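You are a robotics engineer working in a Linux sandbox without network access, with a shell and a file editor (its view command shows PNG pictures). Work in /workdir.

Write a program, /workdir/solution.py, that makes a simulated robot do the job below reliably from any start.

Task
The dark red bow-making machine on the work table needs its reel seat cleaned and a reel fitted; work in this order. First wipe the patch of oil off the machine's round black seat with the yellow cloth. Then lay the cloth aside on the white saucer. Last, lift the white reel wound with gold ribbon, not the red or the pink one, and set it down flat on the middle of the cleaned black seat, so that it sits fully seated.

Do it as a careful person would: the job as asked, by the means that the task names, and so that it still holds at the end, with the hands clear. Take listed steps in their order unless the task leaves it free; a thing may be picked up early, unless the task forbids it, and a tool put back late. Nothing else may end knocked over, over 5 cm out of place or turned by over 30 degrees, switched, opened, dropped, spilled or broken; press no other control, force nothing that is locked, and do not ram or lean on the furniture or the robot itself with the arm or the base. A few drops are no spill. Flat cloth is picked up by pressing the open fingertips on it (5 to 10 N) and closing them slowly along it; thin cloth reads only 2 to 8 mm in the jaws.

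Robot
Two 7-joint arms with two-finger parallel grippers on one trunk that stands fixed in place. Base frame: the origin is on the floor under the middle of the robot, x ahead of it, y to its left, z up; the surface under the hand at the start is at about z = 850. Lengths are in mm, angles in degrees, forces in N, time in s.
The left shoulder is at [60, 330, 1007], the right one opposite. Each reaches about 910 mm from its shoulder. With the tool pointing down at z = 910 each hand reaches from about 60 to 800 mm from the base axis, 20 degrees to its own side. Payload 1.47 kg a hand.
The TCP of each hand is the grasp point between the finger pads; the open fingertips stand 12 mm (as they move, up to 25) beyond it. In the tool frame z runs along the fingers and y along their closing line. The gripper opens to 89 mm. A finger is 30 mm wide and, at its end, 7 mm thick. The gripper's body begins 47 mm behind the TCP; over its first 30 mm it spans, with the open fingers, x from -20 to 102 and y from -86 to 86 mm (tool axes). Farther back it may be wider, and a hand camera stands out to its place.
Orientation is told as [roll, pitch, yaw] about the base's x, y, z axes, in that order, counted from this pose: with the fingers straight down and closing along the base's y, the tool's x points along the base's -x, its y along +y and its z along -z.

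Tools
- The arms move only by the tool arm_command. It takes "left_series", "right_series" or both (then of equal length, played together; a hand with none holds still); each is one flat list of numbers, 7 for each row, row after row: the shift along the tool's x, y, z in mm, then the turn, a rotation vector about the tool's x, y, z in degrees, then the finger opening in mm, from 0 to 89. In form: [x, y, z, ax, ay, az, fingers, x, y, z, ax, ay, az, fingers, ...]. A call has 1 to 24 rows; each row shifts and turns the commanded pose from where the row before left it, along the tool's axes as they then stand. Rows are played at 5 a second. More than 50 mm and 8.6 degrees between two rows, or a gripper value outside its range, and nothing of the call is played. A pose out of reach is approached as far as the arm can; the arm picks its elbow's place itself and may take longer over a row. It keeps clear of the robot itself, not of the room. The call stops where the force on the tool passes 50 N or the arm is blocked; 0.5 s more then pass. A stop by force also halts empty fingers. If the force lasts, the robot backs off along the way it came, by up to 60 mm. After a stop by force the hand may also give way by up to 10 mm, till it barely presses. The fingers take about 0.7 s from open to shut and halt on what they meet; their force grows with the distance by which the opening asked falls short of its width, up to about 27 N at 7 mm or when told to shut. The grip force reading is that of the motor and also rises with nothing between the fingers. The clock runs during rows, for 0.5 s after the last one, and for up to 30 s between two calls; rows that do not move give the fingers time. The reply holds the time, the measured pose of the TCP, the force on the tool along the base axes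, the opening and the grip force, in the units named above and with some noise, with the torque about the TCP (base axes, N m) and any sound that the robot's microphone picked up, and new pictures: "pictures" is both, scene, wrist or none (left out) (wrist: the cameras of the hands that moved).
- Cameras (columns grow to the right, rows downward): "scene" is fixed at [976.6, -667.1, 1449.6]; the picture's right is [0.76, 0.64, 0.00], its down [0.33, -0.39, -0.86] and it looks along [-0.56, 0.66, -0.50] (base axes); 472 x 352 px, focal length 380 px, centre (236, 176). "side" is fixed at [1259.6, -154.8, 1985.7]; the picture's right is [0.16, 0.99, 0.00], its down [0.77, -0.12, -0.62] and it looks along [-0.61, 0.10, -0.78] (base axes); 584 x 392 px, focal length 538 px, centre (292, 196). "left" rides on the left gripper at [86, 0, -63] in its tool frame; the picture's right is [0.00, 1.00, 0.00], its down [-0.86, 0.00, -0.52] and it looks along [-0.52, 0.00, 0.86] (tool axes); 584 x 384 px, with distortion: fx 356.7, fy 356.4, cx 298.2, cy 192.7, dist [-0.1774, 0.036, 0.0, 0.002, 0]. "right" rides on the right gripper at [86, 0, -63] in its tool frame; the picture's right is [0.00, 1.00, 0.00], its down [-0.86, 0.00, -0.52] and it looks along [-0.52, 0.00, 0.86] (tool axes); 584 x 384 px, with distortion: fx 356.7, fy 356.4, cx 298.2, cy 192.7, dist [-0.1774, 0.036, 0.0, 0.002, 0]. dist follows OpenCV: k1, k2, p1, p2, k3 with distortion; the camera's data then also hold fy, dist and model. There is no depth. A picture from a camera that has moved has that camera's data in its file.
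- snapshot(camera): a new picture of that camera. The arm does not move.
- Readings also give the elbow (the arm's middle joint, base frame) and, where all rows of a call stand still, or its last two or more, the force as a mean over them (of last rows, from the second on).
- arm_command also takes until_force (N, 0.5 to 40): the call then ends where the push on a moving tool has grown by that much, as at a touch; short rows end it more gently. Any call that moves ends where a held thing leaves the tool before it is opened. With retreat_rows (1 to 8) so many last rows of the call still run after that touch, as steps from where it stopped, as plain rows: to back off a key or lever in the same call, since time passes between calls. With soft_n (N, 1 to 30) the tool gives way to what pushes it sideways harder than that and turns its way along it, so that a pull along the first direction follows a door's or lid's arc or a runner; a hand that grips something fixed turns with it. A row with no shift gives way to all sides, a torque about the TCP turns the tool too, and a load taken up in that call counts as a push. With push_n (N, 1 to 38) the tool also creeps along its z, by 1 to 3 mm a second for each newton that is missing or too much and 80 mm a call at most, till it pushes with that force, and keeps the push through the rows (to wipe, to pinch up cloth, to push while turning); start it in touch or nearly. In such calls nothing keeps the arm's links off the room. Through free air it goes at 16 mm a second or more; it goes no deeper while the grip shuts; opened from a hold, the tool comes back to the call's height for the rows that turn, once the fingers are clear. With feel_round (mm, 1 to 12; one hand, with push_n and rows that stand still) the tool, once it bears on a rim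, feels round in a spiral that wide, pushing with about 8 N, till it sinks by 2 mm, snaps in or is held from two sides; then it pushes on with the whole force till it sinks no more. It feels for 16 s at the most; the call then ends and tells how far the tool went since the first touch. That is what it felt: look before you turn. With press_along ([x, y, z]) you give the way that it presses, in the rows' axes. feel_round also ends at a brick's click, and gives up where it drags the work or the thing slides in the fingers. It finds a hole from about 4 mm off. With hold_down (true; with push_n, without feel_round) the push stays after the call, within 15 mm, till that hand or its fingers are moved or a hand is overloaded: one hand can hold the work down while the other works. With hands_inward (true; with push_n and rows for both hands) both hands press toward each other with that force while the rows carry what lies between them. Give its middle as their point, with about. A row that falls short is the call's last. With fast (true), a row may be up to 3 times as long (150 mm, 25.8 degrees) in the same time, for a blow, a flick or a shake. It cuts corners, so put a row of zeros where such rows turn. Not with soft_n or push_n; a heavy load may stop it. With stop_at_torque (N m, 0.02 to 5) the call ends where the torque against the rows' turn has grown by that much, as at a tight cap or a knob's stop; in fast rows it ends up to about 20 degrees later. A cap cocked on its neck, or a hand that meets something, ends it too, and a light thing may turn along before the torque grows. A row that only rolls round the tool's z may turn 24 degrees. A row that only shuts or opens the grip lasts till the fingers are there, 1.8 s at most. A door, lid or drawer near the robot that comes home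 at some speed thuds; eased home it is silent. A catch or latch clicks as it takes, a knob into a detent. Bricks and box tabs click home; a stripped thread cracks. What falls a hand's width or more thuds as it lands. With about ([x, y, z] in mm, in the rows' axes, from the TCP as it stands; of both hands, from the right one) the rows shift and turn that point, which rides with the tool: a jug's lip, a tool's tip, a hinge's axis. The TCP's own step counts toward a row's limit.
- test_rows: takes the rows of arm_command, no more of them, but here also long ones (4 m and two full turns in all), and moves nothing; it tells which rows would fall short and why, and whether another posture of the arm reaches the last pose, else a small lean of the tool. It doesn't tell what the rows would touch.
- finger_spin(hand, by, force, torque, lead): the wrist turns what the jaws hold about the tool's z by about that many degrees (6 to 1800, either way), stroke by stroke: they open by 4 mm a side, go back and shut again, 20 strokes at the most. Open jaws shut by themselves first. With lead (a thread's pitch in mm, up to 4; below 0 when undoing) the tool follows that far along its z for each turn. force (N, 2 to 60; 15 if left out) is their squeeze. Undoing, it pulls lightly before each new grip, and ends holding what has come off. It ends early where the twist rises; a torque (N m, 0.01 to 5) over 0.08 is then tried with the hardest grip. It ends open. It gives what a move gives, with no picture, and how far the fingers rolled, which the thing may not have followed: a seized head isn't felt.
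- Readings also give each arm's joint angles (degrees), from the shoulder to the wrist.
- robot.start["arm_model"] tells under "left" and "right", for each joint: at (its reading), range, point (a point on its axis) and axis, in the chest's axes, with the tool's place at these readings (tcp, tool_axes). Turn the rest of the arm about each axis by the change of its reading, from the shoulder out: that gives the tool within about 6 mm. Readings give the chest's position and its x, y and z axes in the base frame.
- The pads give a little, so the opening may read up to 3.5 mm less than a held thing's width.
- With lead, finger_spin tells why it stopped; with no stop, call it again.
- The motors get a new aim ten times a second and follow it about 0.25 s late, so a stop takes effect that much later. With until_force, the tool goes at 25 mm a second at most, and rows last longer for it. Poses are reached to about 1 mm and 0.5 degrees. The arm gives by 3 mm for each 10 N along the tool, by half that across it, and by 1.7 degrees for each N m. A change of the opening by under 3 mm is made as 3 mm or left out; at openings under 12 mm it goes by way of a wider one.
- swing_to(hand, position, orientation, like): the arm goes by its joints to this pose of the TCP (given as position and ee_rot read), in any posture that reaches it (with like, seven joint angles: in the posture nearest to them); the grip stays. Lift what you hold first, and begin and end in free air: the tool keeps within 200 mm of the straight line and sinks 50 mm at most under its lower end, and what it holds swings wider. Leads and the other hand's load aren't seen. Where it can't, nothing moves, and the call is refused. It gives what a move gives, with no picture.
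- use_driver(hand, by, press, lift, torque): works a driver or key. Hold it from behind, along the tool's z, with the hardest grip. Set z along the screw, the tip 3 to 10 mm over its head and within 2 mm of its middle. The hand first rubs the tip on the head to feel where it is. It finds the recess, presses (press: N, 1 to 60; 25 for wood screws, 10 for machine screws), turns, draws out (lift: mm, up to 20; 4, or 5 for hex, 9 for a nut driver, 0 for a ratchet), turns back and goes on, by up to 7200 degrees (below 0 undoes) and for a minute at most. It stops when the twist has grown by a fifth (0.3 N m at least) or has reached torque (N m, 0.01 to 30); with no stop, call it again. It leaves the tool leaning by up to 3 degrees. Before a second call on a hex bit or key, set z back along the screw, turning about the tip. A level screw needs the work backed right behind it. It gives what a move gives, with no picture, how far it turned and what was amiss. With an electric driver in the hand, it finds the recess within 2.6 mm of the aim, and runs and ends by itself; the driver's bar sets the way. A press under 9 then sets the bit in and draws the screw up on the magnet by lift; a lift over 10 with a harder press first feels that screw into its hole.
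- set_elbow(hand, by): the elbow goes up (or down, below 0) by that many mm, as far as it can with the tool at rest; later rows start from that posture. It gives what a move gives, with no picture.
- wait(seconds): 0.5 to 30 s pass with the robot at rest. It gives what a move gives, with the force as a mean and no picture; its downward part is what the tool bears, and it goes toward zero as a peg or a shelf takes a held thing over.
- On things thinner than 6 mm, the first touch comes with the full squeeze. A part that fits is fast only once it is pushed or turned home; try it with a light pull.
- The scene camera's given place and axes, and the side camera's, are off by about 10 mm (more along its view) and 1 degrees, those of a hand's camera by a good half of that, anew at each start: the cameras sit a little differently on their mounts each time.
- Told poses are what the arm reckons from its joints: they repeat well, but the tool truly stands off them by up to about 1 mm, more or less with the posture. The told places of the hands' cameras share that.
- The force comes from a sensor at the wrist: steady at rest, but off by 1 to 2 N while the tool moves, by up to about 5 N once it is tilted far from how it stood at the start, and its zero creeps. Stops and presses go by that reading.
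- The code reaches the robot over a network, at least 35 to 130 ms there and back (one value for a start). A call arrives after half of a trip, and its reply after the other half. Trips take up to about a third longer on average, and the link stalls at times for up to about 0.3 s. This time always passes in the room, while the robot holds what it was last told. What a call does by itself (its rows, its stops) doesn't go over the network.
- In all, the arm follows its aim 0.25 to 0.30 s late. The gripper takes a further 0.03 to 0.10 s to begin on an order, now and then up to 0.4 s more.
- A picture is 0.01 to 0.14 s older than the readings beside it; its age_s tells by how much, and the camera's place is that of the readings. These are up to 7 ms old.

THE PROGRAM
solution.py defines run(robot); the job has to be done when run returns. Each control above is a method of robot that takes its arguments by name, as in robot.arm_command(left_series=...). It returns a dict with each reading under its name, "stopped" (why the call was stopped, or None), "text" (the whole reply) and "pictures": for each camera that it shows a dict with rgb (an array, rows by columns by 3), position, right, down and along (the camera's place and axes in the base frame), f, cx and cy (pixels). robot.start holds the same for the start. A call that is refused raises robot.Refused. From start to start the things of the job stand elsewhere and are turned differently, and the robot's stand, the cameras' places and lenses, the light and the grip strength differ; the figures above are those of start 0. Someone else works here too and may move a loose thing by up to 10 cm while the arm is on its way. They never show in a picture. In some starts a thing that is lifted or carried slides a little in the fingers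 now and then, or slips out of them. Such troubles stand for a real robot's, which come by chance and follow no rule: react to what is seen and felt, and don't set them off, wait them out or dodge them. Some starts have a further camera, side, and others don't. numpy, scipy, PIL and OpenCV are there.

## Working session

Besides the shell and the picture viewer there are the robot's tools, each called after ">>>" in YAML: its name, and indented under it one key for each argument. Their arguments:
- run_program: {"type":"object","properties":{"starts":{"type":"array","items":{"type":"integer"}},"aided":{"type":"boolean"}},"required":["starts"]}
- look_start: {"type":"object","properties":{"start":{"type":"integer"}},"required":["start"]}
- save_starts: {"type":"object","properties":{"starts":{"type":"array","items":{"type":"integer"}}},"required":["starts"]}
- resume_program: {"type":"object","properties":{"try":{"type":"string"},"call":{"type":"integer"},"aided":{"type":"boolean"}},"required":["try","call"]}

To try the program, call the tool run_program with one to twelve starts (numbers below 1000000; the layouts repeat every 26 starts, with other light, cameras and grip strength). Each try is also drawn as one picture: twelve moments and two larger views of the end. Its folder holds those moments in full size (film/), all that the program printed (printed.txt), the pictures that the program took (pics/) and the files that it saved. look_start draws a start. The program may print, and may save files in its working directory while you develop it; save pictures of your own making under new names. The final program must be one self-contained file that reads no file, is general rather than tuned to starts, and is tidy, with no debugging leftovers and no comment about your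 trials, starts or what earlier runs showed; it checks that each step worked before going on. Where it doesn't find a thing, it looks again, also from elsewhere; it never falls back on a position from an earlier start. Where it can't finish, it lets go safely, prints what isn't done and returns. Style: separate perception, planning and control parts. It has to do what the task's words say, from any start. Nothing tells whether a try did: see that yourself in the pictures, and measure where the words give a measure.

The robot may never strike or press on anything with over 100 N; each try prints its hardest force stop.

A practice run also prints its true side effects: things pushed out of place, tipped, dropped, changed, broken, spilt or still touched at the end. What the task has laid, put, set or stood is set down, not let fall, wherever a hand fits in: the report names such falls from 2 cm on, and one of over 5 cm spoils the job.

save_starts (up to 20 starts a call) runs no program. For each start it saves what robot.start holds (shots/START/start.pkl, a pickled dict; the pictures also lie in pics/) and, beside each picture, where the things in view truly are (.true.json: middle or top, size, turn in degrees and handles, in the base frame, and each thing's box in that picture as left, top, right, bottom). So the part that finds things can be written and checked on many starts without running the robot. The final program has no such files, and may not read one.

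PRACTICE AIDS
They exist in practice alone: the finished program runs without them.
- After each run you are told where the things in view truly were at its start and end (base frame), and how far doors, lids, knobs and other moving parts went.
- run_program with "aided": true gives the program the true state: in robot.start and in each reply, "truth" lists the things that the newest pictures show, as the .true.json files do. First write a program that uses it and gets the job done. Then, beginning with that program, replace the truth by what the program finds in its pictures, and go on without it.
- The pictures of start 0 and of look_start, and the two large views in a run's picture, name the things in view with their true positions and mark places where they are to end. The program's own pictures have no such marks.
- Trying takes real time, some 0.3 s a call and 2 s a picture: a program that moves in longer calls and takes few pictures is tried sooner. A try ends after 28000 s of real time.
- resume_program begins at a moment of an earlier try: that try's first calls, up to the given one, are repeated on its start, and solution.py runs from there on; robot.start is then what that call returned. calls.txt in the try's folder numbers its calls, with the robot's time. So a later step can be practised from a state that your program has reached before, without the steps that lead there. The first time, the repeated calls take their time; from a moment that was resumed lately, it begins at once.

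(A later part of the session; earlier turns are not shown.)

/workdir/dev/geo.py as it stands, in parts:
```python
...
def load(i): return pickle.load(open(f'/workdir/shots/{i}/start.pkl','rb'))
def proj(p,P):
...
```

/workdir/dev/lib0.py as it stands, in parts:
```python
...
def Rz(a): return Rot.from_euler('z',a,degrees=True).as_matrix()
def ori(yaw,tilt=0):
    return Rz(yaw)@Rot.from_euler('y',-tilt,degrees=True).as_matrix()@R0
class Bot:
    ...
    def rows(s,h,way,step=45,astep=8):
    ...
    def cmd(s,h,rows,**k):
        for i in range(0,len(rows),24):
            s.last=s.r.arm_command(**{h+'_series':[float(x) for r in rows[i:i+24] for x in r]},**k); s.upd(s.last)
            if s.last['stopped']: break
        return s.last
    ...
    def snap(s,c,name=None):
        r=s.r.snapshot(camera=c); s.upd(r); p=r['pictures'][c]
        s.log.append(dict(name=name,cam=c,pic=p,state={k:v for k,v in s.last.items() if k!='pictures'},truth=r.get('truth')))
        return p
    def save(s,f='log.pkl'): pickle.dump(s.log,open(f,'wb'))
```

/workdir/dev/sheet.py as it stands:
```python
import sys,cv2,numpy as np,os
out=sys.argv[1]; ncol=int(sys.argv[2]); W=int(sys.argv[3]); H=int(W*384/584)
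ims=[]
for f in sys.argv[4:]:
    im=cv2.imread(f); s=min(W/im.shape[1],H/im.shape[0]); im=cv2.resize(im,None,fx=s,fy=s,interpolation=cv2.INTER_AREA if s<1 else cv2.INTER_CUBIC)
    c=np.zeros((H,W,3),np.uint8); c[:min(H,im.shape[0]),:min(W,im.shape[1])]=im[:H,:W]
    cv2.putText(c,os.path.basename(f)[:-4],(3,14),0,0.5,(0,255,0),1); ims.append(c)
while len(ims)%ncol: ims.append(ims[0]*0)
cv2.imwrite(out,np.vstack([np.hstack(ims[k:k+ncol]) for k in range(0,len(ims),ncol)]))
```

```bash
cd /workdir; R=runs/004_start1; cut -c1-260 $R/printed.txt | head -60 | grep -v "^left_\|^chest"; ls $R/pics/*.png | xargs -n1 basename | tr '\n' ' '
```

```text
go t 2.6 left [380.3, 429.5, 1200.2] [0.2, 0.0, 30.1] F [0.5, 0.0, -0.1] gap 88.8 0.1 q [54.3, -36.2, -41.3, 97.6, -24.6, 109.6, -139.6] stop None
go t 11.0 right [443.1, -312.2, 1050.4] [0.2, 0.1, 90.1] F [0.2, 0.5, 0.0] gap 88.8 0.1 q [-6.1, -18.6, 7.4, 121.8, 2.4, 76.9, 90.4] stop None
go t 12.4 right [443.4, -311.3, 887.1] [-0.1, -0.1, 90.1] F [0.3, -0.2, 0.1] gap 88.8 0.0 q [-6.1, -10.2, 8.7, 141.9, 2.2, 48.0, 90.9] stop None
touch t 14.4 right [443.2, -312.2, 863.4] [-0.1, -0.1, 90.1] F [0.6, -0.2, 1.2] gap 88.8 0.3 q [-6.2, -7.4, 8.8, 143.7, 1.8, 43.6, 91.2] stop stopped in row 7 (right hand): the force on the tool changed by as much as was asked; the commanded pose now lies on t
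pinch t 22.2 right [443.8, -312.2, 875.8] [-0.5, 0.0, 89.9] F [-0.5, -0.7, 7.7] gap 2.4 21.8 q [-6.1, -9.1, 8.8, 143.1, 1.9, 45.4, 91.3] stop None
time_s: 22.2
right_position: [443.8, -312.2, 875.8]
right_ee_rot: [-0.5, 0.0, 89.9]
right_force: [-0.5, -0.7, 7.7]
right_mean force: [-0.83, -0.41, 8.18]
right_moment: [0.05, 0.03, 0.0]
right_finger_gap: 2.4
right_grasp_force: 21.8
right_joint angles: [-6.1, -9.1, 8.8, 143.1, 1.9, 45.4,
pinched {'centre': [443.0, -315.0, 858.0], 'top_z': 881.0, 'own_corners': [[369.0, -270.0, 852.0], [392.0, -398.0, 851.0], [506.0, -381.0, 851.0], [490.0, -229.0, 853.0]], 'lies_open': 0.53}
go t 23.7 right [443.1, -312.3, 932.7] [0.4, 0.0, 89.9] F [0.2, -0.3, -0.2] gap 2.4 22.1 q [-6.1, -14.0, 8.3, 137.3, 2.4, 56.9, 90.8] stop None
l60 {'centre': [444.0, -311.0, 893.0], 'top_z': 933.0, 'own_corners': [[403.0, -237.0, 867.0], [415.0, -383.0, 850.0], [475.0, -352.0, 851.0], [479.0, -242.0, 857.0]], 'lies_open': 0.24}
go t 25.3 right [443.3, -311.8, 1054.8] [-0.1, 0.0, 89.9] F [0.4, -0.1, 0.0] gap 2.4 22.2 q [-6.4, -18.8, 7.7, 121.3, 2.5, 77.3, 90.4] stop None
l180 {'centre': [444.0, -309.0, 1015.0], 'top_z': 1055.0, 'own_corners': [[404.0, -238.0, 988.0], [431.0, -372.0, 964.0], [464.0, -338.0, 965.0], [478.0, -240.0, 980.0]], 'lies_open': 0.23}
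go t 29.6 right [459.0, 174.0, 1039.4] [-0.1, 0.0, 89.9] F [0.3, -0.2, -0.1] gap 2.4 21.8 q [37.3, 41.9, 30.2, 48.9, -19.8, 93.1, 149.7] stop None
over {'centre': [459.0, 177.0, 1000.0], 'top_z': 1040.0, 'own_corners': [[420.0, 248.0, 973.0], [448.0, 115.0, 948.0], [478.0, 150.0, 950.0], [491.0, 247.0, 965.0]], 'lies_open': 0.21}
go t 31.6 right [459.1, 204.7, 920.5] [0.3, -0.4, 90.4] F [0.3, -0.1, 0.0] gap 2.4 21.9 q [36.1, 47.1, 30.6, 61.1, -22.1, 76.9, 152.8] stop None
low {'centre': [459.0, 203.0, 890.0], 'top_z': 930.0, 'own_corners': [[400.0, 260.0, 865.0], [417.0, 131.0, 864.0], [495.0, 144.0, 865.0], [476.0, 276.0, 865.0]], 'lies_open': 0.31}
touch t 33.8 right [460.4, 205.4, 897.2] [-0.1, 0.1, 89.9] F [0.1, -0.1, 1.7] gap 2.4 21.3 q [36.4, 48.0, 29.5, 63.1, -22.4, 74.2, 153.7] stop stopped in row 8 (right hand): the force on the tool changed by as much as was asked; the commanded pose now lies on 
touch {'centre': [460.0, 203.0, 878.0], 'top_z': 912.0, 'own_corners': [[392.0, 240.0, 865.0], [421.0, 131.0, 865.0], [496.0, 138.0, 865.0], [456.0, 279.0, 872.0]], 'lies_open': 0.32}
wipe t 39.3 right [459.0, 205.3, 896.6] [-0.1, -0.2, 89.9] F [-1.5, -1.5, 8.7] gap 2.4 22.2 q [37.3, 47.1, 27.5, 64.1, -20.7, 73.1, 153.1] stop None
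time_s: 39.3
right_position: [459.0, 205.3, 896.6]
right_ee_rot: [-0.1, -0.2, 89.9]
right_force: [-1.5, -1.5, 8.7]
right_moment: [-0.01, 0.1, 0.01]
right_finger_gap: 2.4
right_grasp_force: 22.2
right_joint angles: [37.3, 47.1, 27.5, 64.1, -20.7, 73.1, 153.1]
right_elbow: [241.2, -161.0, 1172.1]
right joints allow a turn about t
wiped {'centre': [459.0, 203.0, 878.0], 'top_z': 916.0, 'own_corners': [[390.0, 236.0, 871.0], [422.0, 130.0, 865.0], [493.0, 135.0, 865.0], [453.0, 277.0, 869.0]], 'lies_open': 0.32}
go t 41.3 right [458.5, 195.9, 1039.1] [-0.1, 0.6, 89.9] F [0.2, -0.1, 0.4] gap 2.4 21.9 q [48.0, 54.2, 22.0, 24.4, -18.5, 103.2, 147.1] stop None
up {'centre': [457.0, 196.0, 1000.0], 'top_z': 1039.0, 'own_corners': [[413.0, 255.0, 968.0], [434.0, 128.0, 955.0], [481.0, 161.0, 953.0], [466.0, 270.0, 962.0]], 'lies_open': 0.23}
go t 44.5 right [450.9, -150.3, 1049.5] [0.3, -0.2, 90.0] F [0.1, 0.1, 0.2] gap 2.4 21.8 q [8.5, -9.7, 14.7, 113.4, 2.9, 76.2, 112.2] stop None
away {'centre': [449.0, -149.0, 1010.0], 'top_z': 1050.0, 'own_corners': [[406.0, -89.0, 980.0], [425.0, -216.0, 965.0], [468.0, -180.0, 961.0], [457.0, -75.0, 974.0]], 'lies_open': 0.23}
go t 47.5 left [460.2, 207.1, 1070.6] [0.0, 0.1, 90.0] F [0.1, -0.1, 0.1] gap 88.8 0.1 q [48.0, -13.4, -27.2, 112.3, -6.1, 79.7, -67.5] stop None
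go t 49.8 left [379.9, 429.3, 1201.1] [0.0, -0.2, 29.7] F [0.4, -0.2, 0.0] gap 88.8 0.1 q [53.9, -36.3, -41.0, 97.7, -24.4, 109.4, -140.0] stop None
000_left.png 000_right.png 000_scene.png 000_side.png 005_right.png 011_right.png 012_side.png 014_right.png 015_side.png 017_right.png 018_side.png 021_right.png 022_side.png 024_right.png 025_side.png 027_right.png 028_side.png 031_right.png 032_side.png 034_side.png 037_side.png 039_left.png 043_side.png 045_side.png 046_right.png 049_side.png 051_side.png 053_side.png 054_right.png 
```

```bash
cd /workdir; P=runs/004_start1/pics; python3 dev/sheet.py v/a.png 3 584 $P/{005_right,012_side,011_right,018_side,017_right,028_side,027_right,039_left,053_side}.png
```

```text
(no output)
```

View /workdir/v/a.png

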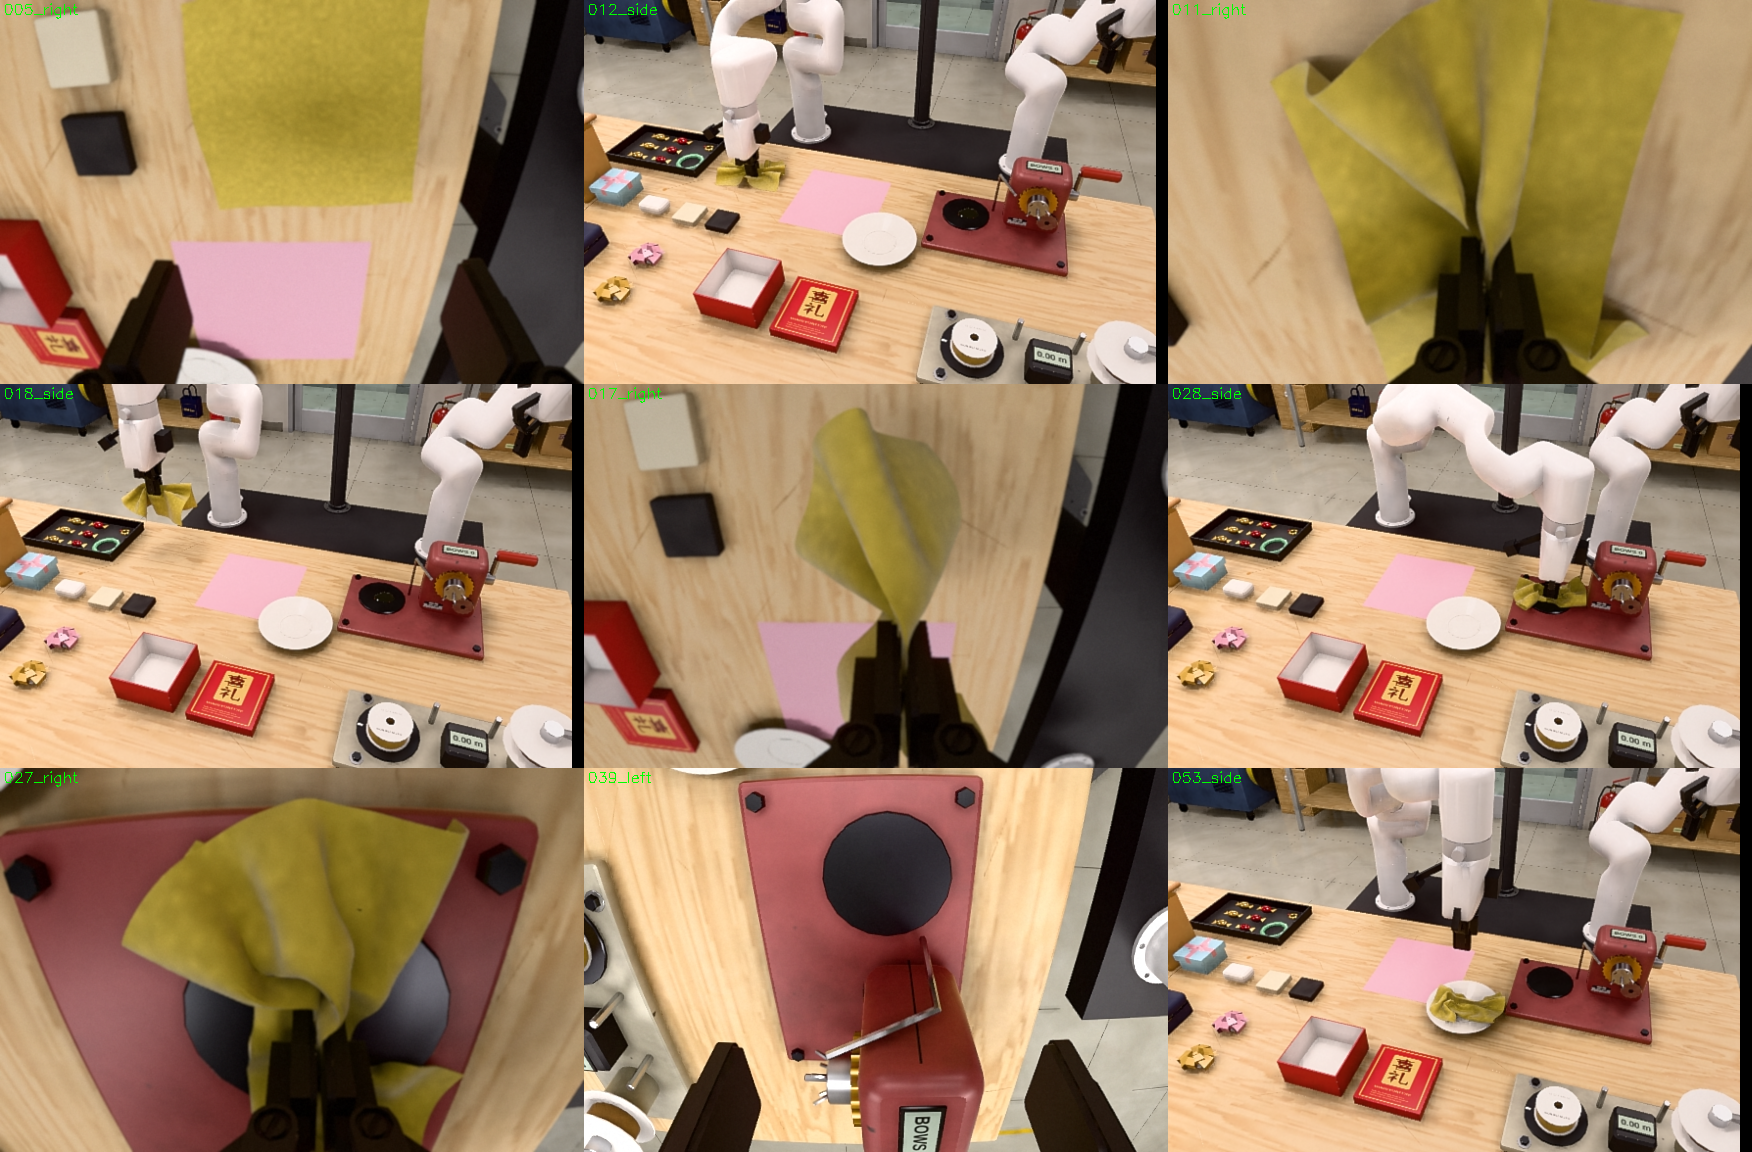

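```bash
cd /workdir; cat > dev/e3.py <<'E'
class Bot2(Bot):
    def __init__(s,r):
        super().__init__(r); s.aim={h:Bot.pose(s,h) for h in('left','right')}
    def pose(s,h): return s.aim[h]
    def go(s,h,way,step=45,astep=8,tag='go',**k):
        s.cmd(h,s.rows(h,way,step,astep),**k)
        s.aim[h]=(np.array(way[-1][0],float),way[-1][1]) if not s.last['stopped'] else Bot.pose(s,h)
        m=Bot.pose(s,h); l=s.last
        print(tag,l['time_s'],m[0],'err',(m[0]-s.aim[h][0]).round(1),Rot.from_matrix(m[1]@s.aim[h][1].T).as_rotvec(degrees=True).round(1),'F',l[h+'_force'],l[h+'_finger_gap'],l[h+'_grasp_force'],'q',np.round(l[h+'_joint angles']).astype(int),str(l['stopped'])[:60])
def reel_truth(b,near):
    r=b.r.snapshot(camera='side'); b.log.append(dict(name='side',cam='side',pic=r['pictures']['side'],truth=r['truth']))
    c=[t for t in r['truth'] if t['name']=='ribbon reel']; t=min(c,key=lambda t:np.linalg.norm(np.array(t['centre'])-near)); return t
def run(robot):
    b=Bot2(robot); L='left'
    seat=np.array(b.truth['bow maker reel seat']['top']); reel=np.array(reel_truth(b,seat)['centre'])
    b.go('right',[([400,-300,1100],ori(0))])
    f=lambda a:Rz(a)[:,0]
    for yaw in (20,160,90):
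        b.go(L,[(seat+[0,0,190]-25*f(yaw),ori(yaw))]); b.snap(L,'seat')
    b.go(L,[(seat+[0,-50,110],ori(90,15))]); b.snap(L,'seat')
    b.go(L,[(seat+[0,-50,190],ori(90,15))])
    d=reel-[60,330,0]; az=np.degrees(np.arctan2(d[1],d[0]))+8; tilt=15 if np.hypot(*d[:2])<760 else 32
    R=ori(az,tilt)
    b.go(L,[(reel+[0,0,170]-130*f(az),ori(az,tilt-10))]); b.snap(L,'reel')
    b.go(L,[(reel+[0,0,110]-R[:,2]*0-80*f(az)+[0,-60,0],ori(az+20,tilt))]); b.snap(L,'reel')
    g=reel+[0,0,14]-f(az)*4
    b.go(L,[(g-R[:,2]*70,R)]); b.snap(L,'reel')
    b.go(L,[(g-R[:,2]*30,R)]); b.snap(L,'reel')
    print(reel_truth(b,reel)['centre'])
    b.go(L,[(g,R)],step=8,until_force=4); b.snap(L,'reel_in')
    b.go(L,[(g,R,80),(g,R,74),(g,R,70),(g,R,66),(g,R,55),(g,R,55)],tag='grip'); b.snap(L,'reel_grip')
    t=reel_truth(b,reel);print(t['centre'],t['tilt'])
    b.go(L,[(g+[0,0,18],R)],step=6,tag='lift'); b.snap(L,'reel_held')
    t=reel_truth(b,reel);print(t['centre'],t['tilt'])
    P=ori(90,tilt); s=seat+[0,0,28]-f(90)*4
    b.go(L,[(g+[-100,-20,20],ori(az+15,tilt)),(s+[110,-15,20],ori(85,tilt)),(s+[0,0,20],P)],step=20,tag='carry'); b.snap(L,'reel_held'); b.snap('scene')
    t=reel_truth(b,seat);print(t['centre'],t['tilt'])
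    b.go(L,[(s+[0,0,-8],P)],step=3,until_force=3,tag='down'); b.snap(L,'reel_down')
    t=reel_truth(b,seat);print(t['centre'],t['tilt'])
    p=b.aim[L][0]
    b.go(L,[(p,P,66),(p,P,72),(p,P,80),(p,P,89)],tag='open')
    b.go(L,[(p-P[:,2]*80,P)],step=15,tag='back'); b.snap(L,'placed')
    b.go(L,[(seat+[0,30,190],ori(90))]); b.snap(L,'placed')
    t=reel_truth(b,seat);print(t['centre'],t['tilt'],seat)
    b.save()
E
cat dev/lib0.py dev/e3.py > solution.py
```

```text
(no output)
```

>>> run_program:
  starts: [4,5]
  aided: true

```text
start 4: the program ran to its end; ended at 52 s after 43 calls; force stops 0; side effects: none; picture: runs/005_start4/film.png
truly, at the start (base frame, mm): polishing cloth middle [443.0, -312.0, 851.0], its own corners [[347.0, -227.0, 852.0], [356.0, -403.0, 851.0], [534.0, -395.0, 851.0], [524.0, -218.0, 851.0]], 100% lying open; saucer middle [599.0, -95.0, 860.0], turned 117.0 degrees; ribbon reel middle [789.0, 250.0, 886.0], turned -7.0 degrees; bow maker reel seat top [460.0, 205.0, 870.0], turned 90.0 degrees; bow maker crank middle [440.0, 422.0, 989.0], turned to -0.0 degrees (shut 0.0, open 360.0); tissue paper middle [480.0, -80.0, 850.0], its own corners [[380.0, 20.0, 850.0], [380.0, -180.0, 851.0], [580.0, -180.0, 850.0], [580.0, 20.0, 851.0]], 100% lying open; foam pad middle [620.0, -290.0, 858.0]; packing island bows drawer middle [448.0, 250.0, 723.0], slid to 0.0 (shut 0.0, open 320.0)
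truly, at the end (base frame, mm): polishing cloth middle [443.0, -312.0, 851.0], its own corners [[347.0, -227.0, 852.0], [356.0, -403.0, 851.0], [534.0, -395.0, 851.0], [524.0, -218.0, 851.0]], 100% lying open; saucer middle [599.0, -95.0, 860.0], turned 117.0 degrees; ribbon reel middle [727.0, 237.0, 885.0], turned -2.0 degrees; bow maker reel seat top [460.0, 205.0, 870.0], turned 90.0 degrees; bow maker crank middle [440.0, 422.0, 989.0], turned to -0.0 degrees (shut 0.0, open 360.0); display ring middle [375.0, -480.0, 855.0], turned -90.0 degrees; display bangle middle [450.0, -485.0, 858.0], turned -90.0 degrees; foam pad middle [620.0, -290.0, 858.0]; foam pad middle [620.0, -370.0, 858.0]; tissue paper middle [480.0, -80.0, 850.0], its own corners [[380.0, 20.0, 850.0], [380.0, -180.0, 851.0], [580.0, -180.0, 850.0], [580.0, 20.0, 851.0]], 100% lying open; wedding sweet middle [420.0, -560.0, 861.0], turned -90.0 degrees; wedding sweet middle [375.0, -560.0, 861.0], turned -90.0 degrees; wedding sweet middle [465.0, -560.0, 861.0], turned -90.0 degrees; watch cushion middle [620.0, -460.0, 863.0]; trinket tray middle [420.0, -570.0, 862.0], turned -90.0 degrees; ribbon winder reel table middle [780.0, 255.0, 870.0], turned to 0.4 degrees (shut 0.0, open 360.0)
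truly, parts that move: bow maker crank turns from 0 (shut) to 360 (open) degrees: -0 at the start, -0 to -0 on the way, -0 at the end; packing island bows drawer slides from 0 (shut) to 320 (open) mm: 0 at the start, 0 to 0 on the way, 0 at the end; packing island cords drawer slides from 0 (shut) to 320 (open) mm: 0 at the start, 0 to 0 on the way, 0 at the end; ribbon winder reel table turns from 0 (shut) to 360 (open) degrees: 0 at the start, -0.1 to 0.4 on the way, 0.4 at the end; ribbon winder crank turns from 0 (shut) to 360 (open) degrees: 0 at the start, 0 to 0 on the way, -0 at the end
.4] [-0.1  0.1 -0.1] F [0.0, -0.1, 0.6] 89.0 0.0 q [  40  -16  -18  118   -5   78 -136] None
go 7.3 [ 483.3  196.6 1059.9] err [-0.2  0.2 -0.1] [-0.2  0.1  0.1] F [0.4, -0.1, 0.2] 89.0 0.1 q [ 24  -7  -7 109  -1  78  -2] None
go 9.9 [ 459.8  179.5 1060.3] err [-0.2 -0.5  0.3] [-0.1  0.  -0.1] F [0.1, 0.3, 0.1] 89.0 0.0 q [ 30 -10  -8 113  -1  78 -68] None
go 11.0 [459.9 155.  980.5] err [-0.1  0.   0.5] [-0.1 -0.   0.4] F [0.3, 0.2, 0.4] 89.0 0.0 q [ 32  -1  -2 115 -13  74 -55] None
go 12.2 [ 459.8  155.3 1059.9] err [-0.2  0.3 -0.1] [-0.2 -0.   0.2] F [0.5, 0.1, -0.4] 89.0 0.0 q [ 32  -3  -1 104 -13  86 -57] None
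go 15.2 [ 658.9  247.2 1055.9] err [-0.2  1.1 -0.1] [-0.   0.   0.1] F [-0.1, 0.3, 0.3] 89.0 0.0 q [  16   22  -11   75    3   78 -172] None
go 17.3 [709.5 188.2 997. ] err [0.5 0.6 1. ] [-0.2 -0.1  0.1] F [0.2, 0.0, 0.3] 89.0 0.3 q [  25   29  -13   77   -2   62 -143] None
go 19.4 [767.1 248.8 967.6] err [ 0.2 -0.5 -0. ] [0.1 0.1 0.2] F [0.0, -0.1, 0.4] 89.0 0.0 q [  12   39   -7   66    2   60 -172] None
go 20.4 [778.  249.3 933.8] err [ 0.8 -0.3  4.8] [ 0.  -0.3  0.3] F [0.2, 0.1, 2.3] 89.0 0.3 q [  11   42   -6   66    2   56 -172] None
[789.0, 250.0, 886.0]
go 22.6 [784.5 249.5 900.8] err [-0.5 -0.4  0.8] [0.1 0.1 0.2] F [-0.1, 0.3, 0.4] 89.0 0.1 q [  11   46   -6   66    2   54 -172] None
grip 25.0 [784.3 249.4 900.9] err [-0.7 -0.5  0.9] [0.1 0.1 0.2] F [0.2, 0.2, 0.4] 67.2 26.7 q [  11   46   -6   66    2   54 -172] None
[789.0, 250.0, 886.0] 0
lift 26.6 [784.9 249.5 918.1] err [-0.1 -0.4  0.1] [0.1 0.2 0.2] F [0.1, 0.5, -0.2] 67.2 26.6 q [  10   45   -6   64    2   56 -172] None
[790.0, 250.0, 904.0] 0
carry 28.7 [688.3 229.5 920.1] err [0. 0. 0.] [0. 0. 0.] F [0.3, 0.3, 0.0] 54.7 0.1 q [  22   26  -13   96   -2   46 -152] stopped in row 6 (left hand): the held thing left the tool; 
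[727.0, 237.0, 885.0] 11
down 45.7 [490.3 206.5 894.8] err [0. 0. 0.] [0. 0. 0.] F [0.0, 0.1, 0.5] 54.7 0.5 q [ 40   3 -18 126 -17  55 -66] stopped in row 22 (left hand): the force on the tool changed
[727.0, 237.0, 885.0] 11
open 48.2 [490.7 206.1 894.4] err [ 0.4 -0.4 -0.4] [-0.1  0.1  0.3] F [0.5, 0.5, 0.2] 89.0 0.0 q [ 40   5 -18 123 -14  58 -60] None
back 50.0 [490.7 185.8 971.4] err [ 0.4  0.  -0.7] [-0.1 -0.   0.3] F [0.2, 0.7, -0.2] 89.0 0.0 q [ 41   2 -16 114 -14  71 -60] None
go 51.3 [ 460.4  234.1 1058.7] err [ 0.4 -0.9 -1.3] [-0.1 -0.   0.1] F [-0.1, 0.3, 0.3] 89.0 0.1 q [ 36 -14 -20 116  -5  78 -72] None
[727.0, 237.0, 885.0] 11 [460. 205. 870.]

start 5: the program ran to its end; ended at 43 s after 41 calls; force stops 0; side effects: none; picture: runs/005_start5/film.png
truly, at the start (base frame, mm): polishing cloth middle [543.0, -412.0, 851.0], its own corners [[447.0, -327.0, 852.0], [456.0, -504.0, 851.0], [634.0, -495.0, 851.0], [624.0, -318.0, 851.0]], 100% lying open; saucer middle [685.0, -100.0, 860.0], turned -42.0 degrees; ribbon reel middle [880.0, 155.0, 886.0], turned -90.0 degrees; bow maker reel seat top [560.0, 105.0, 870.0], turned 90.0 degrees; bow maker crank middle [540.0, 322.0, 989.0], turned to -0.0 degrees (shut 0.0, open 360.0); tissue paper middle [580.0, -180.0, 850.0], its own corners [[480.0, -80.0, 850.0], [480.0, -280.0, 851.0], [680.0, -280.0, 850.0], [680.0, -80.0, 850.0]], 100% lying open
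truly, at the end (base frame, mm): polishing cloth middle [543.0, -412.0, 851.0], its own corners [[447.0, -327.0, 852.0], [456.0, -504.0, 851.0], [634.0, -495.0, 851.0], [624.0, -318.0, 851.0]], 100% lying open; saucer middle [685.0, -100.0, 860.0], turned -42.0 degrees; ribbon reel middle [560.0, 106.0, 884.0], turned 4.0 degrees; bow maker reel seat top [560.0, 105.0, 870.0], turned 90.0 degrees; bow maker crank middle [540.0, 322.0, 989.0], turned to -0.0 degrees (shut 0.0, open 360.0); tissue paper middle [580.0, -180.0, 850.0], its own corners [[480.0, -80.0, 850.0], [480.0, -280.0, 851.0], [680.0, -280.0, 850.0], [680.0, -80.0, 850.0]], 100% lying open; packing island bows drawer middle [548.0, 150.0, 723.0], slid to 0.0 (shut 0.0, open 320.0); ribbon winder reel table middle [880.0, 155.0, 870.0], turned to -0.1 degrees (shut 0.0, open 360.0); display ring middle [475.0, -580.0, 855.0], turned -90.0 degrees; display bangle middle [550.0, -585.0, 858.0], turned -90.0 degrees; foam pad middle [720.0, -390.0, 858.0]; ribbon winder crank middle [880.0, 368.0, 949.0], turned to -0.0 degrees (shut 0.0, open 360.0); packing island cords drawer middle [548.0, -450.0, 723.0], slid to 0.0 (shut 0.0, open 320.0); foam pad middle [720.0, -470.0, 858.0]; wedding sweet middle [475.0, -660.0, 861.0], turned -90.0 degrees; gift box lid middle [880.0, -110.0, 860.0], turned 90.0 degrees
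truly, parts that move: bow maker crank turns from 0 (shut) to 360 (open) degrees: -0 at the start, -0 to -0 on the way, -0 at the end; packing island cords drawer slides from 0 (shut) to 320 (open) mm: 0 at the start, 0 to 0 on the way, 0 at the end; packing island bows drawer slides from 0 (shut) to 320 (open) mm: 0 at the start, 0 to 0 on the way, 0 at the end; ribbon winder reel table turns from 0 (shut) to 360 (open) degrees: -0 at the start, -0.1 to 0.3 on the way, -0.1 at the end; ribbon winder crank turns from 0 (shut) to 360 (open) degrees: 0 at the start, 0 to 0 on the way, -0 at the end
.1   96.6 1060.1] err [0.6 0.2 0.1] [-0.1  0.2  0.1] F [0.1, 0.1, 0.4] 88.9 0.1 q [  47   11  -23   89    5   81 -137] None
go 8.4 [ 582.5   96.  1060.2] err [-1.  -0.4  0.2] [-0.2  0.1 -0.2] F [0.0, 0.1, -0.1] 88.9 0.1 q [ 55  24 -42  76  16  86  -6] None
go 11.0 [ 558.6   80.1 1059.6] err [-1.4  0.1 -0.4] [ 0.1  0.1 -0.3] F [0.1, 0.1, 0.2] 88.9 0.1 q [ 50  18 -29  81   9  83 -69] None
go 12.4 [559.1  54.9 979.6] err [-0.9 -0.1 -0.4] [-0.2  0.   0. ] F [0.1, 0.0, -0.2] 88.9 0.0 q [ 56  29 -31  79   1  82 -62] None
go 13.6 [ 559.6   55.  1059.2] err [-0.4  0.  -0.8] [ 0.  -0.1 -0. ] F [0.4, 0.0, -0.7] 88.9 0.1 q [ 53  30 -30  64   1  96 -64] None
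go 17.0 [ 750.1  164.6 1055. ] err [-0.2  0.4 -1. ] [ 0.1 -0.  -0. ] F [0.2, 0.1, -0.1] 88.9 0.0 q [  24   32  -14   67    5   60 -172] None
go 18.4 [800.  100.5 996.3] err [-0.2 -0.1  0.3] [ 0.1  0.1 -0. ] F [0.2, 0.1, 0.3] 88.9 0.2 q [  34   48  -22   55   -3   53 -141] None
go 20.6 [839.  157.2 959.1] err [-0.  -0.7 -0.3] [-0.2 -0.2  0. ] F [0.2, -0.1, 0.1] 88.9 0.0 q [  20   49  -12   60    5   40 -172] None
go 21.6 [860.5 154.8 930.8] err [ 0.3 -1.6  5.4] [-0.2 -0.6  0. ] F [-0.3, -0.5, 1.9] 88.9 0.0 q [  19   57  -11   50    5   41 -172] None
[880.0, 155.0, 886.0]
go 23.7 [875.5 155.  899.9] err [-0.5 -0.3 -0.1] [-0.1 -0.2  0.1] F [0.2, -0.1, 0.1] 88.9 0.1 q [  17   66  -10   39    5   44 -171] None
grip 26.8 [875.4 155.  899.9] err [-0.6 -0.3 -0.1] [-0.1 -0.2  0.1] F [0.2, -0.1, 0.1] 67.5 27.0 q [  17   66  -10   39    5   44 -171] None
[880.0, 155.0, 886.0] 0
lift 28.4 [876. 155. 918.] err [-0.  -0.3  0. ] [-0.2 -0.2  0. ] F [0.2, 0.1, -0.7] 67.5 26.8 q [  16   66  -10   36    5   47 -171] None
[881.0, 155.0, 904.0] 0
carry 33.7 [560.  101.7 917.7] err [ 0.   0.7 -0.3] [ 0.  -0.3 -0.2] F [0.0, -0.4, -0.3] 67.5 26.7 q [ 69  41 -48  84   0  81 -64] None
[560.0, 106.0, 904.0] 0
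down 36.5 [560.5 101.2 897.6] err [0. 0. 0.] [0. 0. 0.] F [0.1, -0.2, 0.3] 67.5 26.7 q [ 70  43 -48  85   2  78 -65] stopped in row 9 (left hand): the force on the tool changed 
[560.0, 106.0, 884.0] 0
open 38.7 [559.6 101.  897.3] err [-0.9 -0.2 -0.3] [-0.1  0.1  0.1] F [0.0, -0.2, 0.1] 88.9 0.2 q [ 69  43 -48  85   2  79 -65] None
back 40.6 [560.1  58.9 965.1] err [-0.4  0.1 -0.3] [-0.1  0.1  0.2] F [0.1, -0.2, 0.3] 88.9 0.1 q [ 66  45 -46  68   2  93 -64] None
go 43.0 [ 558.8  134.7 1059.6] err [-1.2 -0.3 -0.4] [-0.1  0.1  0.1] F [0.1, -0.2, 0.2] 88.9 0.0 q [ 63  16 -50  87  13  82 -77] None
[560.0, 106.0, 884.0] 0 [560. 105. 870.]
```

```bash
cd /workdir; ls runs/005_start4/pics/*.png runs/005_start5/pics/*.png | xargs -n1 basename | tr '\n' ' '; grep -n "held thing" -A2 runs/005_start4/printed.txt | cut -c1-100;  P=runs/005_start4/pics; Q=runs/005_start5/pics; python3 dev/sheet.py v/a.png 3 584 $(ls $P/*left.png | sed -n '6p;8p;9p;11p;13p') $(ls $Q/*left.png | sed -n '8p;13p;15p;16p')
```

```text
000_left.png 000_right.png 000_scene.png 000_side.png 001_side.png 004_left.png 007_left.png 009_left.png 011_left.png 015_left.png 017_left.png 019_left.png 022_left.png 023_side.png 025_left.png 027_left.png 028_side.png 031_left.png 032_side.png 034_left.png 035_scene.png 036_side.png 042_left.png 044_side.png 047_left.png 050_left.png 051_side.png 000_left.png 000_right.png 000_scene.png 000_side.png 001_side.png 004_left.png 007_left.png 009_left.png 011_left.png 015_left.png 017_left.png 020_left.png 022_left.png 023_side.png 025_left.png 028_left.png 029_side.png 031_left.png 032_side.png 035_left.png 036_scene.png 037_side.png 039_left.png 040_side.png 044_left.png 046_left.png 047_side.png 17:carry 28.7 [688.3 229.5 920.1] err [0. 0. 0.] [0. 0. 0.] F [0.3, 0.3, 0.0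] 54.7 0.1 q [  22   26 
18-[727.0, 237.0, 885.0] 11
19-down 45.7 [490.3 206.5 894.8] err [0. 0. 0.] [0. 0. 0.] F [0.0, 0.1, 0.5] 54.7 0.5 q [ 40   3 -18
```

View /workdir/v/a.png

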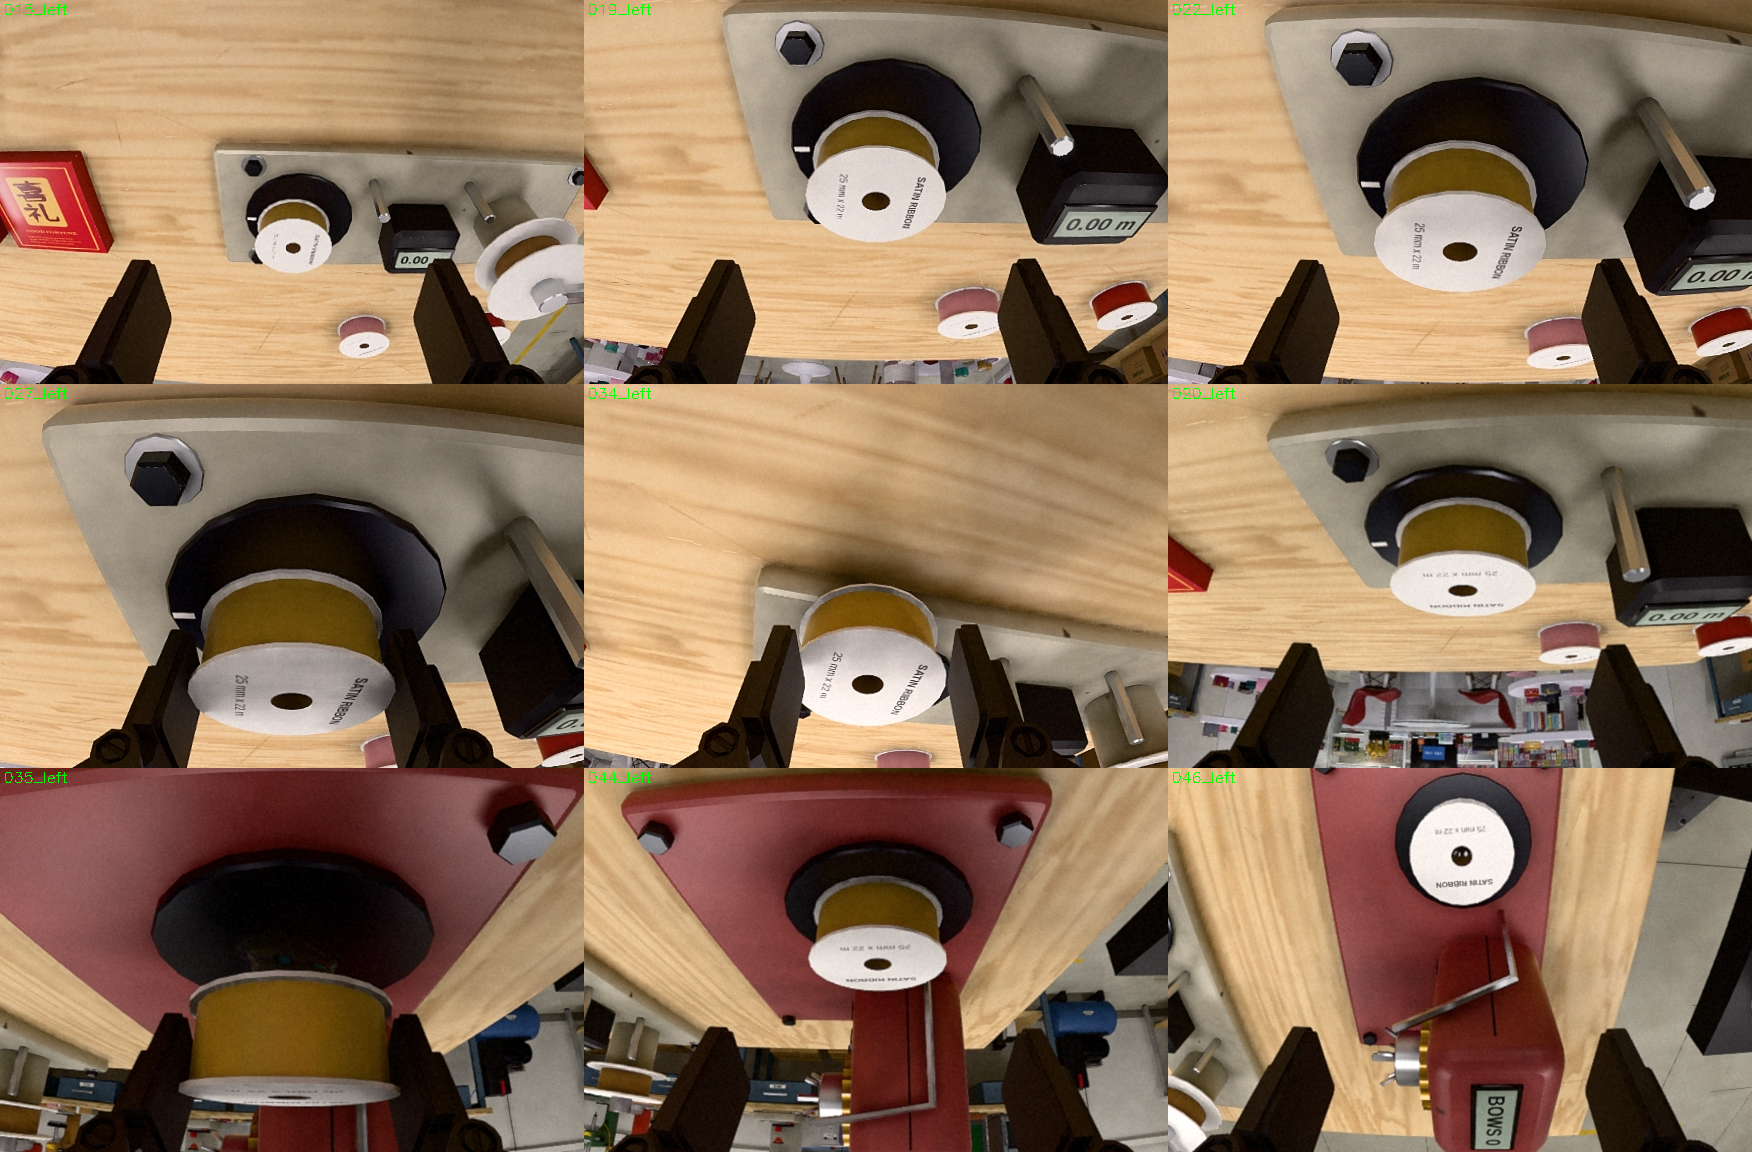

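```bash
cd /workdir; sed -n '1,/^def run/p' dev/e3.py | head -n -1 > dev/lib1.py; cat > dev/e4.py <<'E'
def run(robot):
    b=Bot2(robot); L='left'
    b.go('right',[([420,-250,1130],ori(-120)),([450,-250,1130],ori(-240)),([480,-150,1130],ori(90,59))],tag='r')
    b.go(L,[([480,60,1030],ori(0))]*2); b.snap('right')
    b.go(L,[([480,60,1030],ori(90))]*2); b.snap('right')
    b.go(L,[([480,60,1030],ori(90),68)]*4); b.snap('right')
    b.go(L,[([480,60,1030],ori(90),0)]*5); b.snap('right')
    b.save()
E
cat dev/lib0.py dev/lib1.py dev/e4.py > solution.py
```

```text
(no output)
```

>>> run_program:
  starts: [4]
  aided: true

```text
start 4: the program ran to its end; ended at 19 s after 10 calls; force stops 0; side effects: none; picture: runs/006_start4/film.png
truly, at the start (base frame, mm): polishing cloth middle [443.0, -312.0, 851.0], its own corners [[347.0, -227.0, 852.0], [356.0, -403.0, 851.0], [534.0, -395.0, 851.0], [524.0, -218.0, 851.0]], 100% lying open; saucer middle [599.0, -95.0, 860.0], turned 117.0 degrees; ribbon reel middle [789.0, 250.0, 886.0], turned -7.0 degrees; bow maker reel seat top [460.0, 205.0, 870.0], turned 90.0 degrees; bow maker crank middle [440.0, 422.0, 989.0], turned to -0.0 degrees (shut 0.0, open 360.0); tissue paper middle [480.0, -80.0, 850.0], its own corners [[380.0, 20.0, 850.0], [380.0, -180.0, 851.0], [580.0, -180.0, 850.0], [580.0, 20.0, 851.0]], 100% lying open; foam pad middle [620.0, -290.0, 858.0]; packing island bows drawer middle [448.0, 250.0, 723.0], slid to 0.0 (shut 0.0, open 320.0)
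truly, at the end (base frame, mm): polishing cloth middle [443.0, -312.0, 851.0], its own corners [[347.0, -227.0, 852.0], [356.0, -403.0, 851.0], [534.0, -395.0, 851.0], [524.0, -218.0, 851.0]], 100% lying open; saucer middle [599.0, -95.0, 860.0], turned 117.0 degrees; ribbon reel middle [789.0, 250.0, 886.0], turned -7.0 degrees; bow maker reel seat top [460.0, 205.0, 870.0], turned 90.0 degrees; tissue paper middle [480.0, -80.0, 850.0], its own corners [[380.0, 20.0, 850.0], [380.0, -180.0, 851.0], [580.0, -180.0, 850.0], [580.0, 20.0, 851.0]], 100% lying open; foam pad middle [620.0, -290.0, 858.0]; gift box lid middle [780.0, -10.0, 860.0], turned 90.0 degrees; packing island bows drawer middle [448.0, 250.0, 723.0], slid to 0.0 (shut 0.0, open 320.0); bow maker crank middle [440.0, 422.0, 989.0], turned to -0.0 degrees (shut 0.0, open 360.0); foam pad middle [620.0, -370.0, 858.0]; ribbon winder reel table middle [780.0, 255.0, 870.0], turned to 0.0 degrees (shut 0.0, open 360.0); gift box middle [780.0, -150.0, 878.0], turned 90.0 degrees; watch cushion middle [620.0, -460.0, 863.0]; display bangle middle [450.0, -485.0, 858.0], turned -90.0 degrees; display ring middle [375.0, -480.0, 855.0], turned -90.0 degrees; star bow middle [750.0, -380.0, 862.0], turned -90.0 degrees
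truly, parts that move: bow maker crank turns from 0 (shut) to 360 (open) degrees: -0 at the start, -0 to -0 on the way, -0 at the end; packing island bows drawer slides from 0 (shut) to 320 (open) mm: 0 at the start, 0 to 0 on the way, 0 at the end; packing island cords drawer slides from 0 (shut) to 320 (open) mm: 0 at the start, 0 to 0 on the way, 0 at the end; ribbon winder reel table turns from 0 (shut) to 360 (open) degrees: 0 at the start, 0 to 0 on the way, 0 at the end
r 9.2 [ 479.8 -150.1 1130.5] err [-0.2 -0.1  0.5] [-0.2  0.   0. ] F [1.3, 0.2, -1.9] 89.0 0.1 q [ 10 -11 -12 118  57  82  74] None
go 11.1 [ 480.3   60.1 1029.6] err [ 0.3  0.1 -0.4] [ 0.2  0.2 -0. ] F [0.2, 0.2, 0.2] 89.0 0.1 q [  46    4  -14  102    1   74 -148] None
go 14.4 [ 479.9   59.8 1030.3] err [-0.1 -0.2  0.3] [-0.1 -0.1 -0.1] F [0.1, 0.1, 0.2] 89.0 0.1 q [ 46   4 -14 102   1  74 -58] None
go 16.1 [ 479.9   59.9 1030.4] err [-0.1 -0.1  0.4] [-0.1 -0.1 -0.1] F [0.3, 0.2, 0.3] 67.8 0.0 q [ 46   4 -14 102   1  74 -58] None
go 18.5 [ 479.9   59.9 1030.4] err [-0.1 -0.1  0.4] [-0.1 -0.1 -0.1] F [0.4, 0.2, 0.3] 0.0 21.5 q [ 46   4 -14 102   1  74 -58] None
```

```bash
cd /workdir; cat > dev/grip.py <<'E'
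import sys; sys.path.insert(0,'dev')
from geo import *
L=pickle.load(open('runs/006_start4/log.pkl','rb'))
out=[]
for e in L:
    p=e['pic']; s=2.0
    xs=np.arange(-110,110,1/s); zs=np.arange(200,-40,-1/s)
    X,Z=np.meshgrid(xs,zs); P=np.stack([480+X.ravel(),60+0*X.ravel(),1030+Z.ravel()],1)
    uv=proj(p,P).astype(np.float32).reshape(*X.shape,2)
    im=cv2.remap(p['rgb'][:,:,::-1],uv[...,0],uv[...,1],cv2.INTER_CUBIC)
    im=(255*(im/255.)**0.6).astype(np.uint8)
    for x in range(-100,101,20): cv2.line(im,(int((x+110)*s),0),(int((x+110)*s),480),(0,200,0) if x else (0,0,255),1)
    for z in range(-40,201,20): cv2.line(im,(0,int((200-z)*s)),(440,int((200-z)*s)),(0,200,0) if z else (0,0,255),1)
    out.append(im)
cv2.imwrite('v/a.png',np.hstack(out))
E
python3 dev/grip.py
```

```text
(no output)
```

View /workdir/v/a.png

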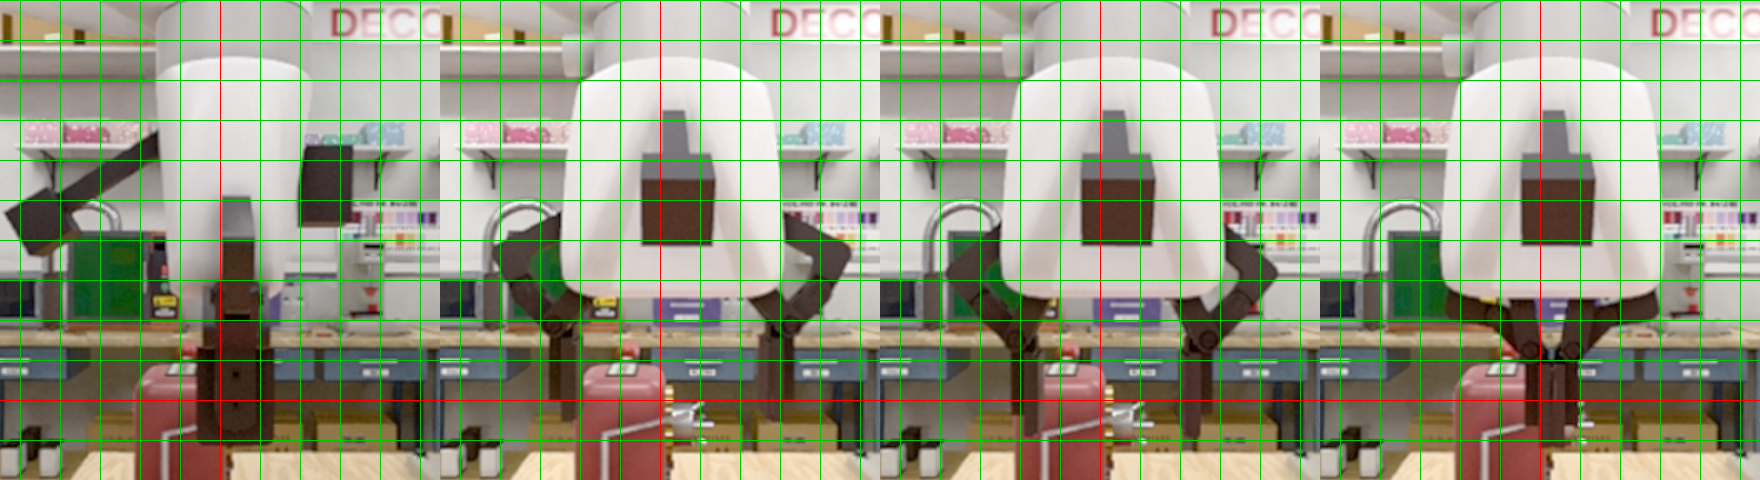

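>>> save_starts:
  starts: [100,101,102,103,104,105,106,107,108,109,110,111,112,113,114,115,116,117,118,119]

```text
shots/100: start.pkl, pics/000_scene.true.json, pics/000_right.true.json, pics/000_left.true.json, pics/000_side.true.json
shots/101: start.pkl, pics/000_scene.true.json, pics/000_right.true.json, pics/000_left.true.json, pics/000_side.true.json
shots/102: start.pkl, pics/000_scene.true.json, pics/000_right.true.json, pics/000_left.true.json, pics/000_side.true.json
shots/103: start.pkl, pics/000_scene.true.json, pics/000_right.true.json, pics/000_left.true.json, pics/000_side.true.json
shots/104: start.pkl, pics/000_scene.true.json, pics/000_right.true.json, pics/000_left.true.json, pics/000_side.true.json
shots/105: start.pkl, pics/000_scene.true.json, pics/000_right.true.json, pics/000_left.true.json, pics/000_side.true.json
shots/106: start.pkl, pics/000_scene.true.json, pics/000_right.true.json, pics/000_left.true.json, pics/000_side.true.json
shots/107: start.pkl, pics/000_scene.true.json, pics/000_right.true.json, pics/000_left.true.json, pics/000_side.true.json
shots/108: start.pkl, pics/000_scene.true.json, pics/000_right.true.json, pics/000_left.true.json, pics/000_side.true.json
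shots/109: start.pkl, pics/000_scene.true.json, pics/000_right.true.json, pics/000_left.true.json, pics/000_side.true.json
shots/110: start.pkl, pics/000_scene.true.json, pics/000_right.true.json, pics/000_left.true.json, pics/000_side.true.json
shots/111: start.pkl, pics/000_scene.true.json, pics/000_right.true.json, pics/000_left.true.json, pics/000_side.true.json
shots/112: start.pkl, pics/000_scene.true.json, pics/000_right.true.json, pics/000_left.true.json, pics/000_side.true.json
shots/113: start.pkl, pics/000_scene.true.json, pics/000_right.true.json, pics/000_left.true.json, pics/000_side.true.json
shots/114: start.pkl, pics/000_scene.true.json, pics/000_right.true.json, pics/000_left.true.json, pics/000_side.true.json
shots/115: start.pkl, pics/000_scene.true.json, pics/000_right.true.json, pics/000_left.true.json, pics/000_side.true.json
shots/116: start.pkl, pics/000_scene.true.json, pics/000_right.true.json, pics/000_left.true.json, pics/000_side.true.json
shots/117: start.pkl, pics/000_scene.true.json, pics/000_right.true.json, pics/000_left.true.json, pics/000_side.true.json
shots/118: start.pkl, pics/000_scene.true.json, pics/000_right.true.json, pics/000_left.true.json, pics/000_side.true.json
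shots/119: start.pkl, pics/000_scene.true.json, pics/000_right.true.json, pics/000_left.true.json, pics/000_side.true.json
```

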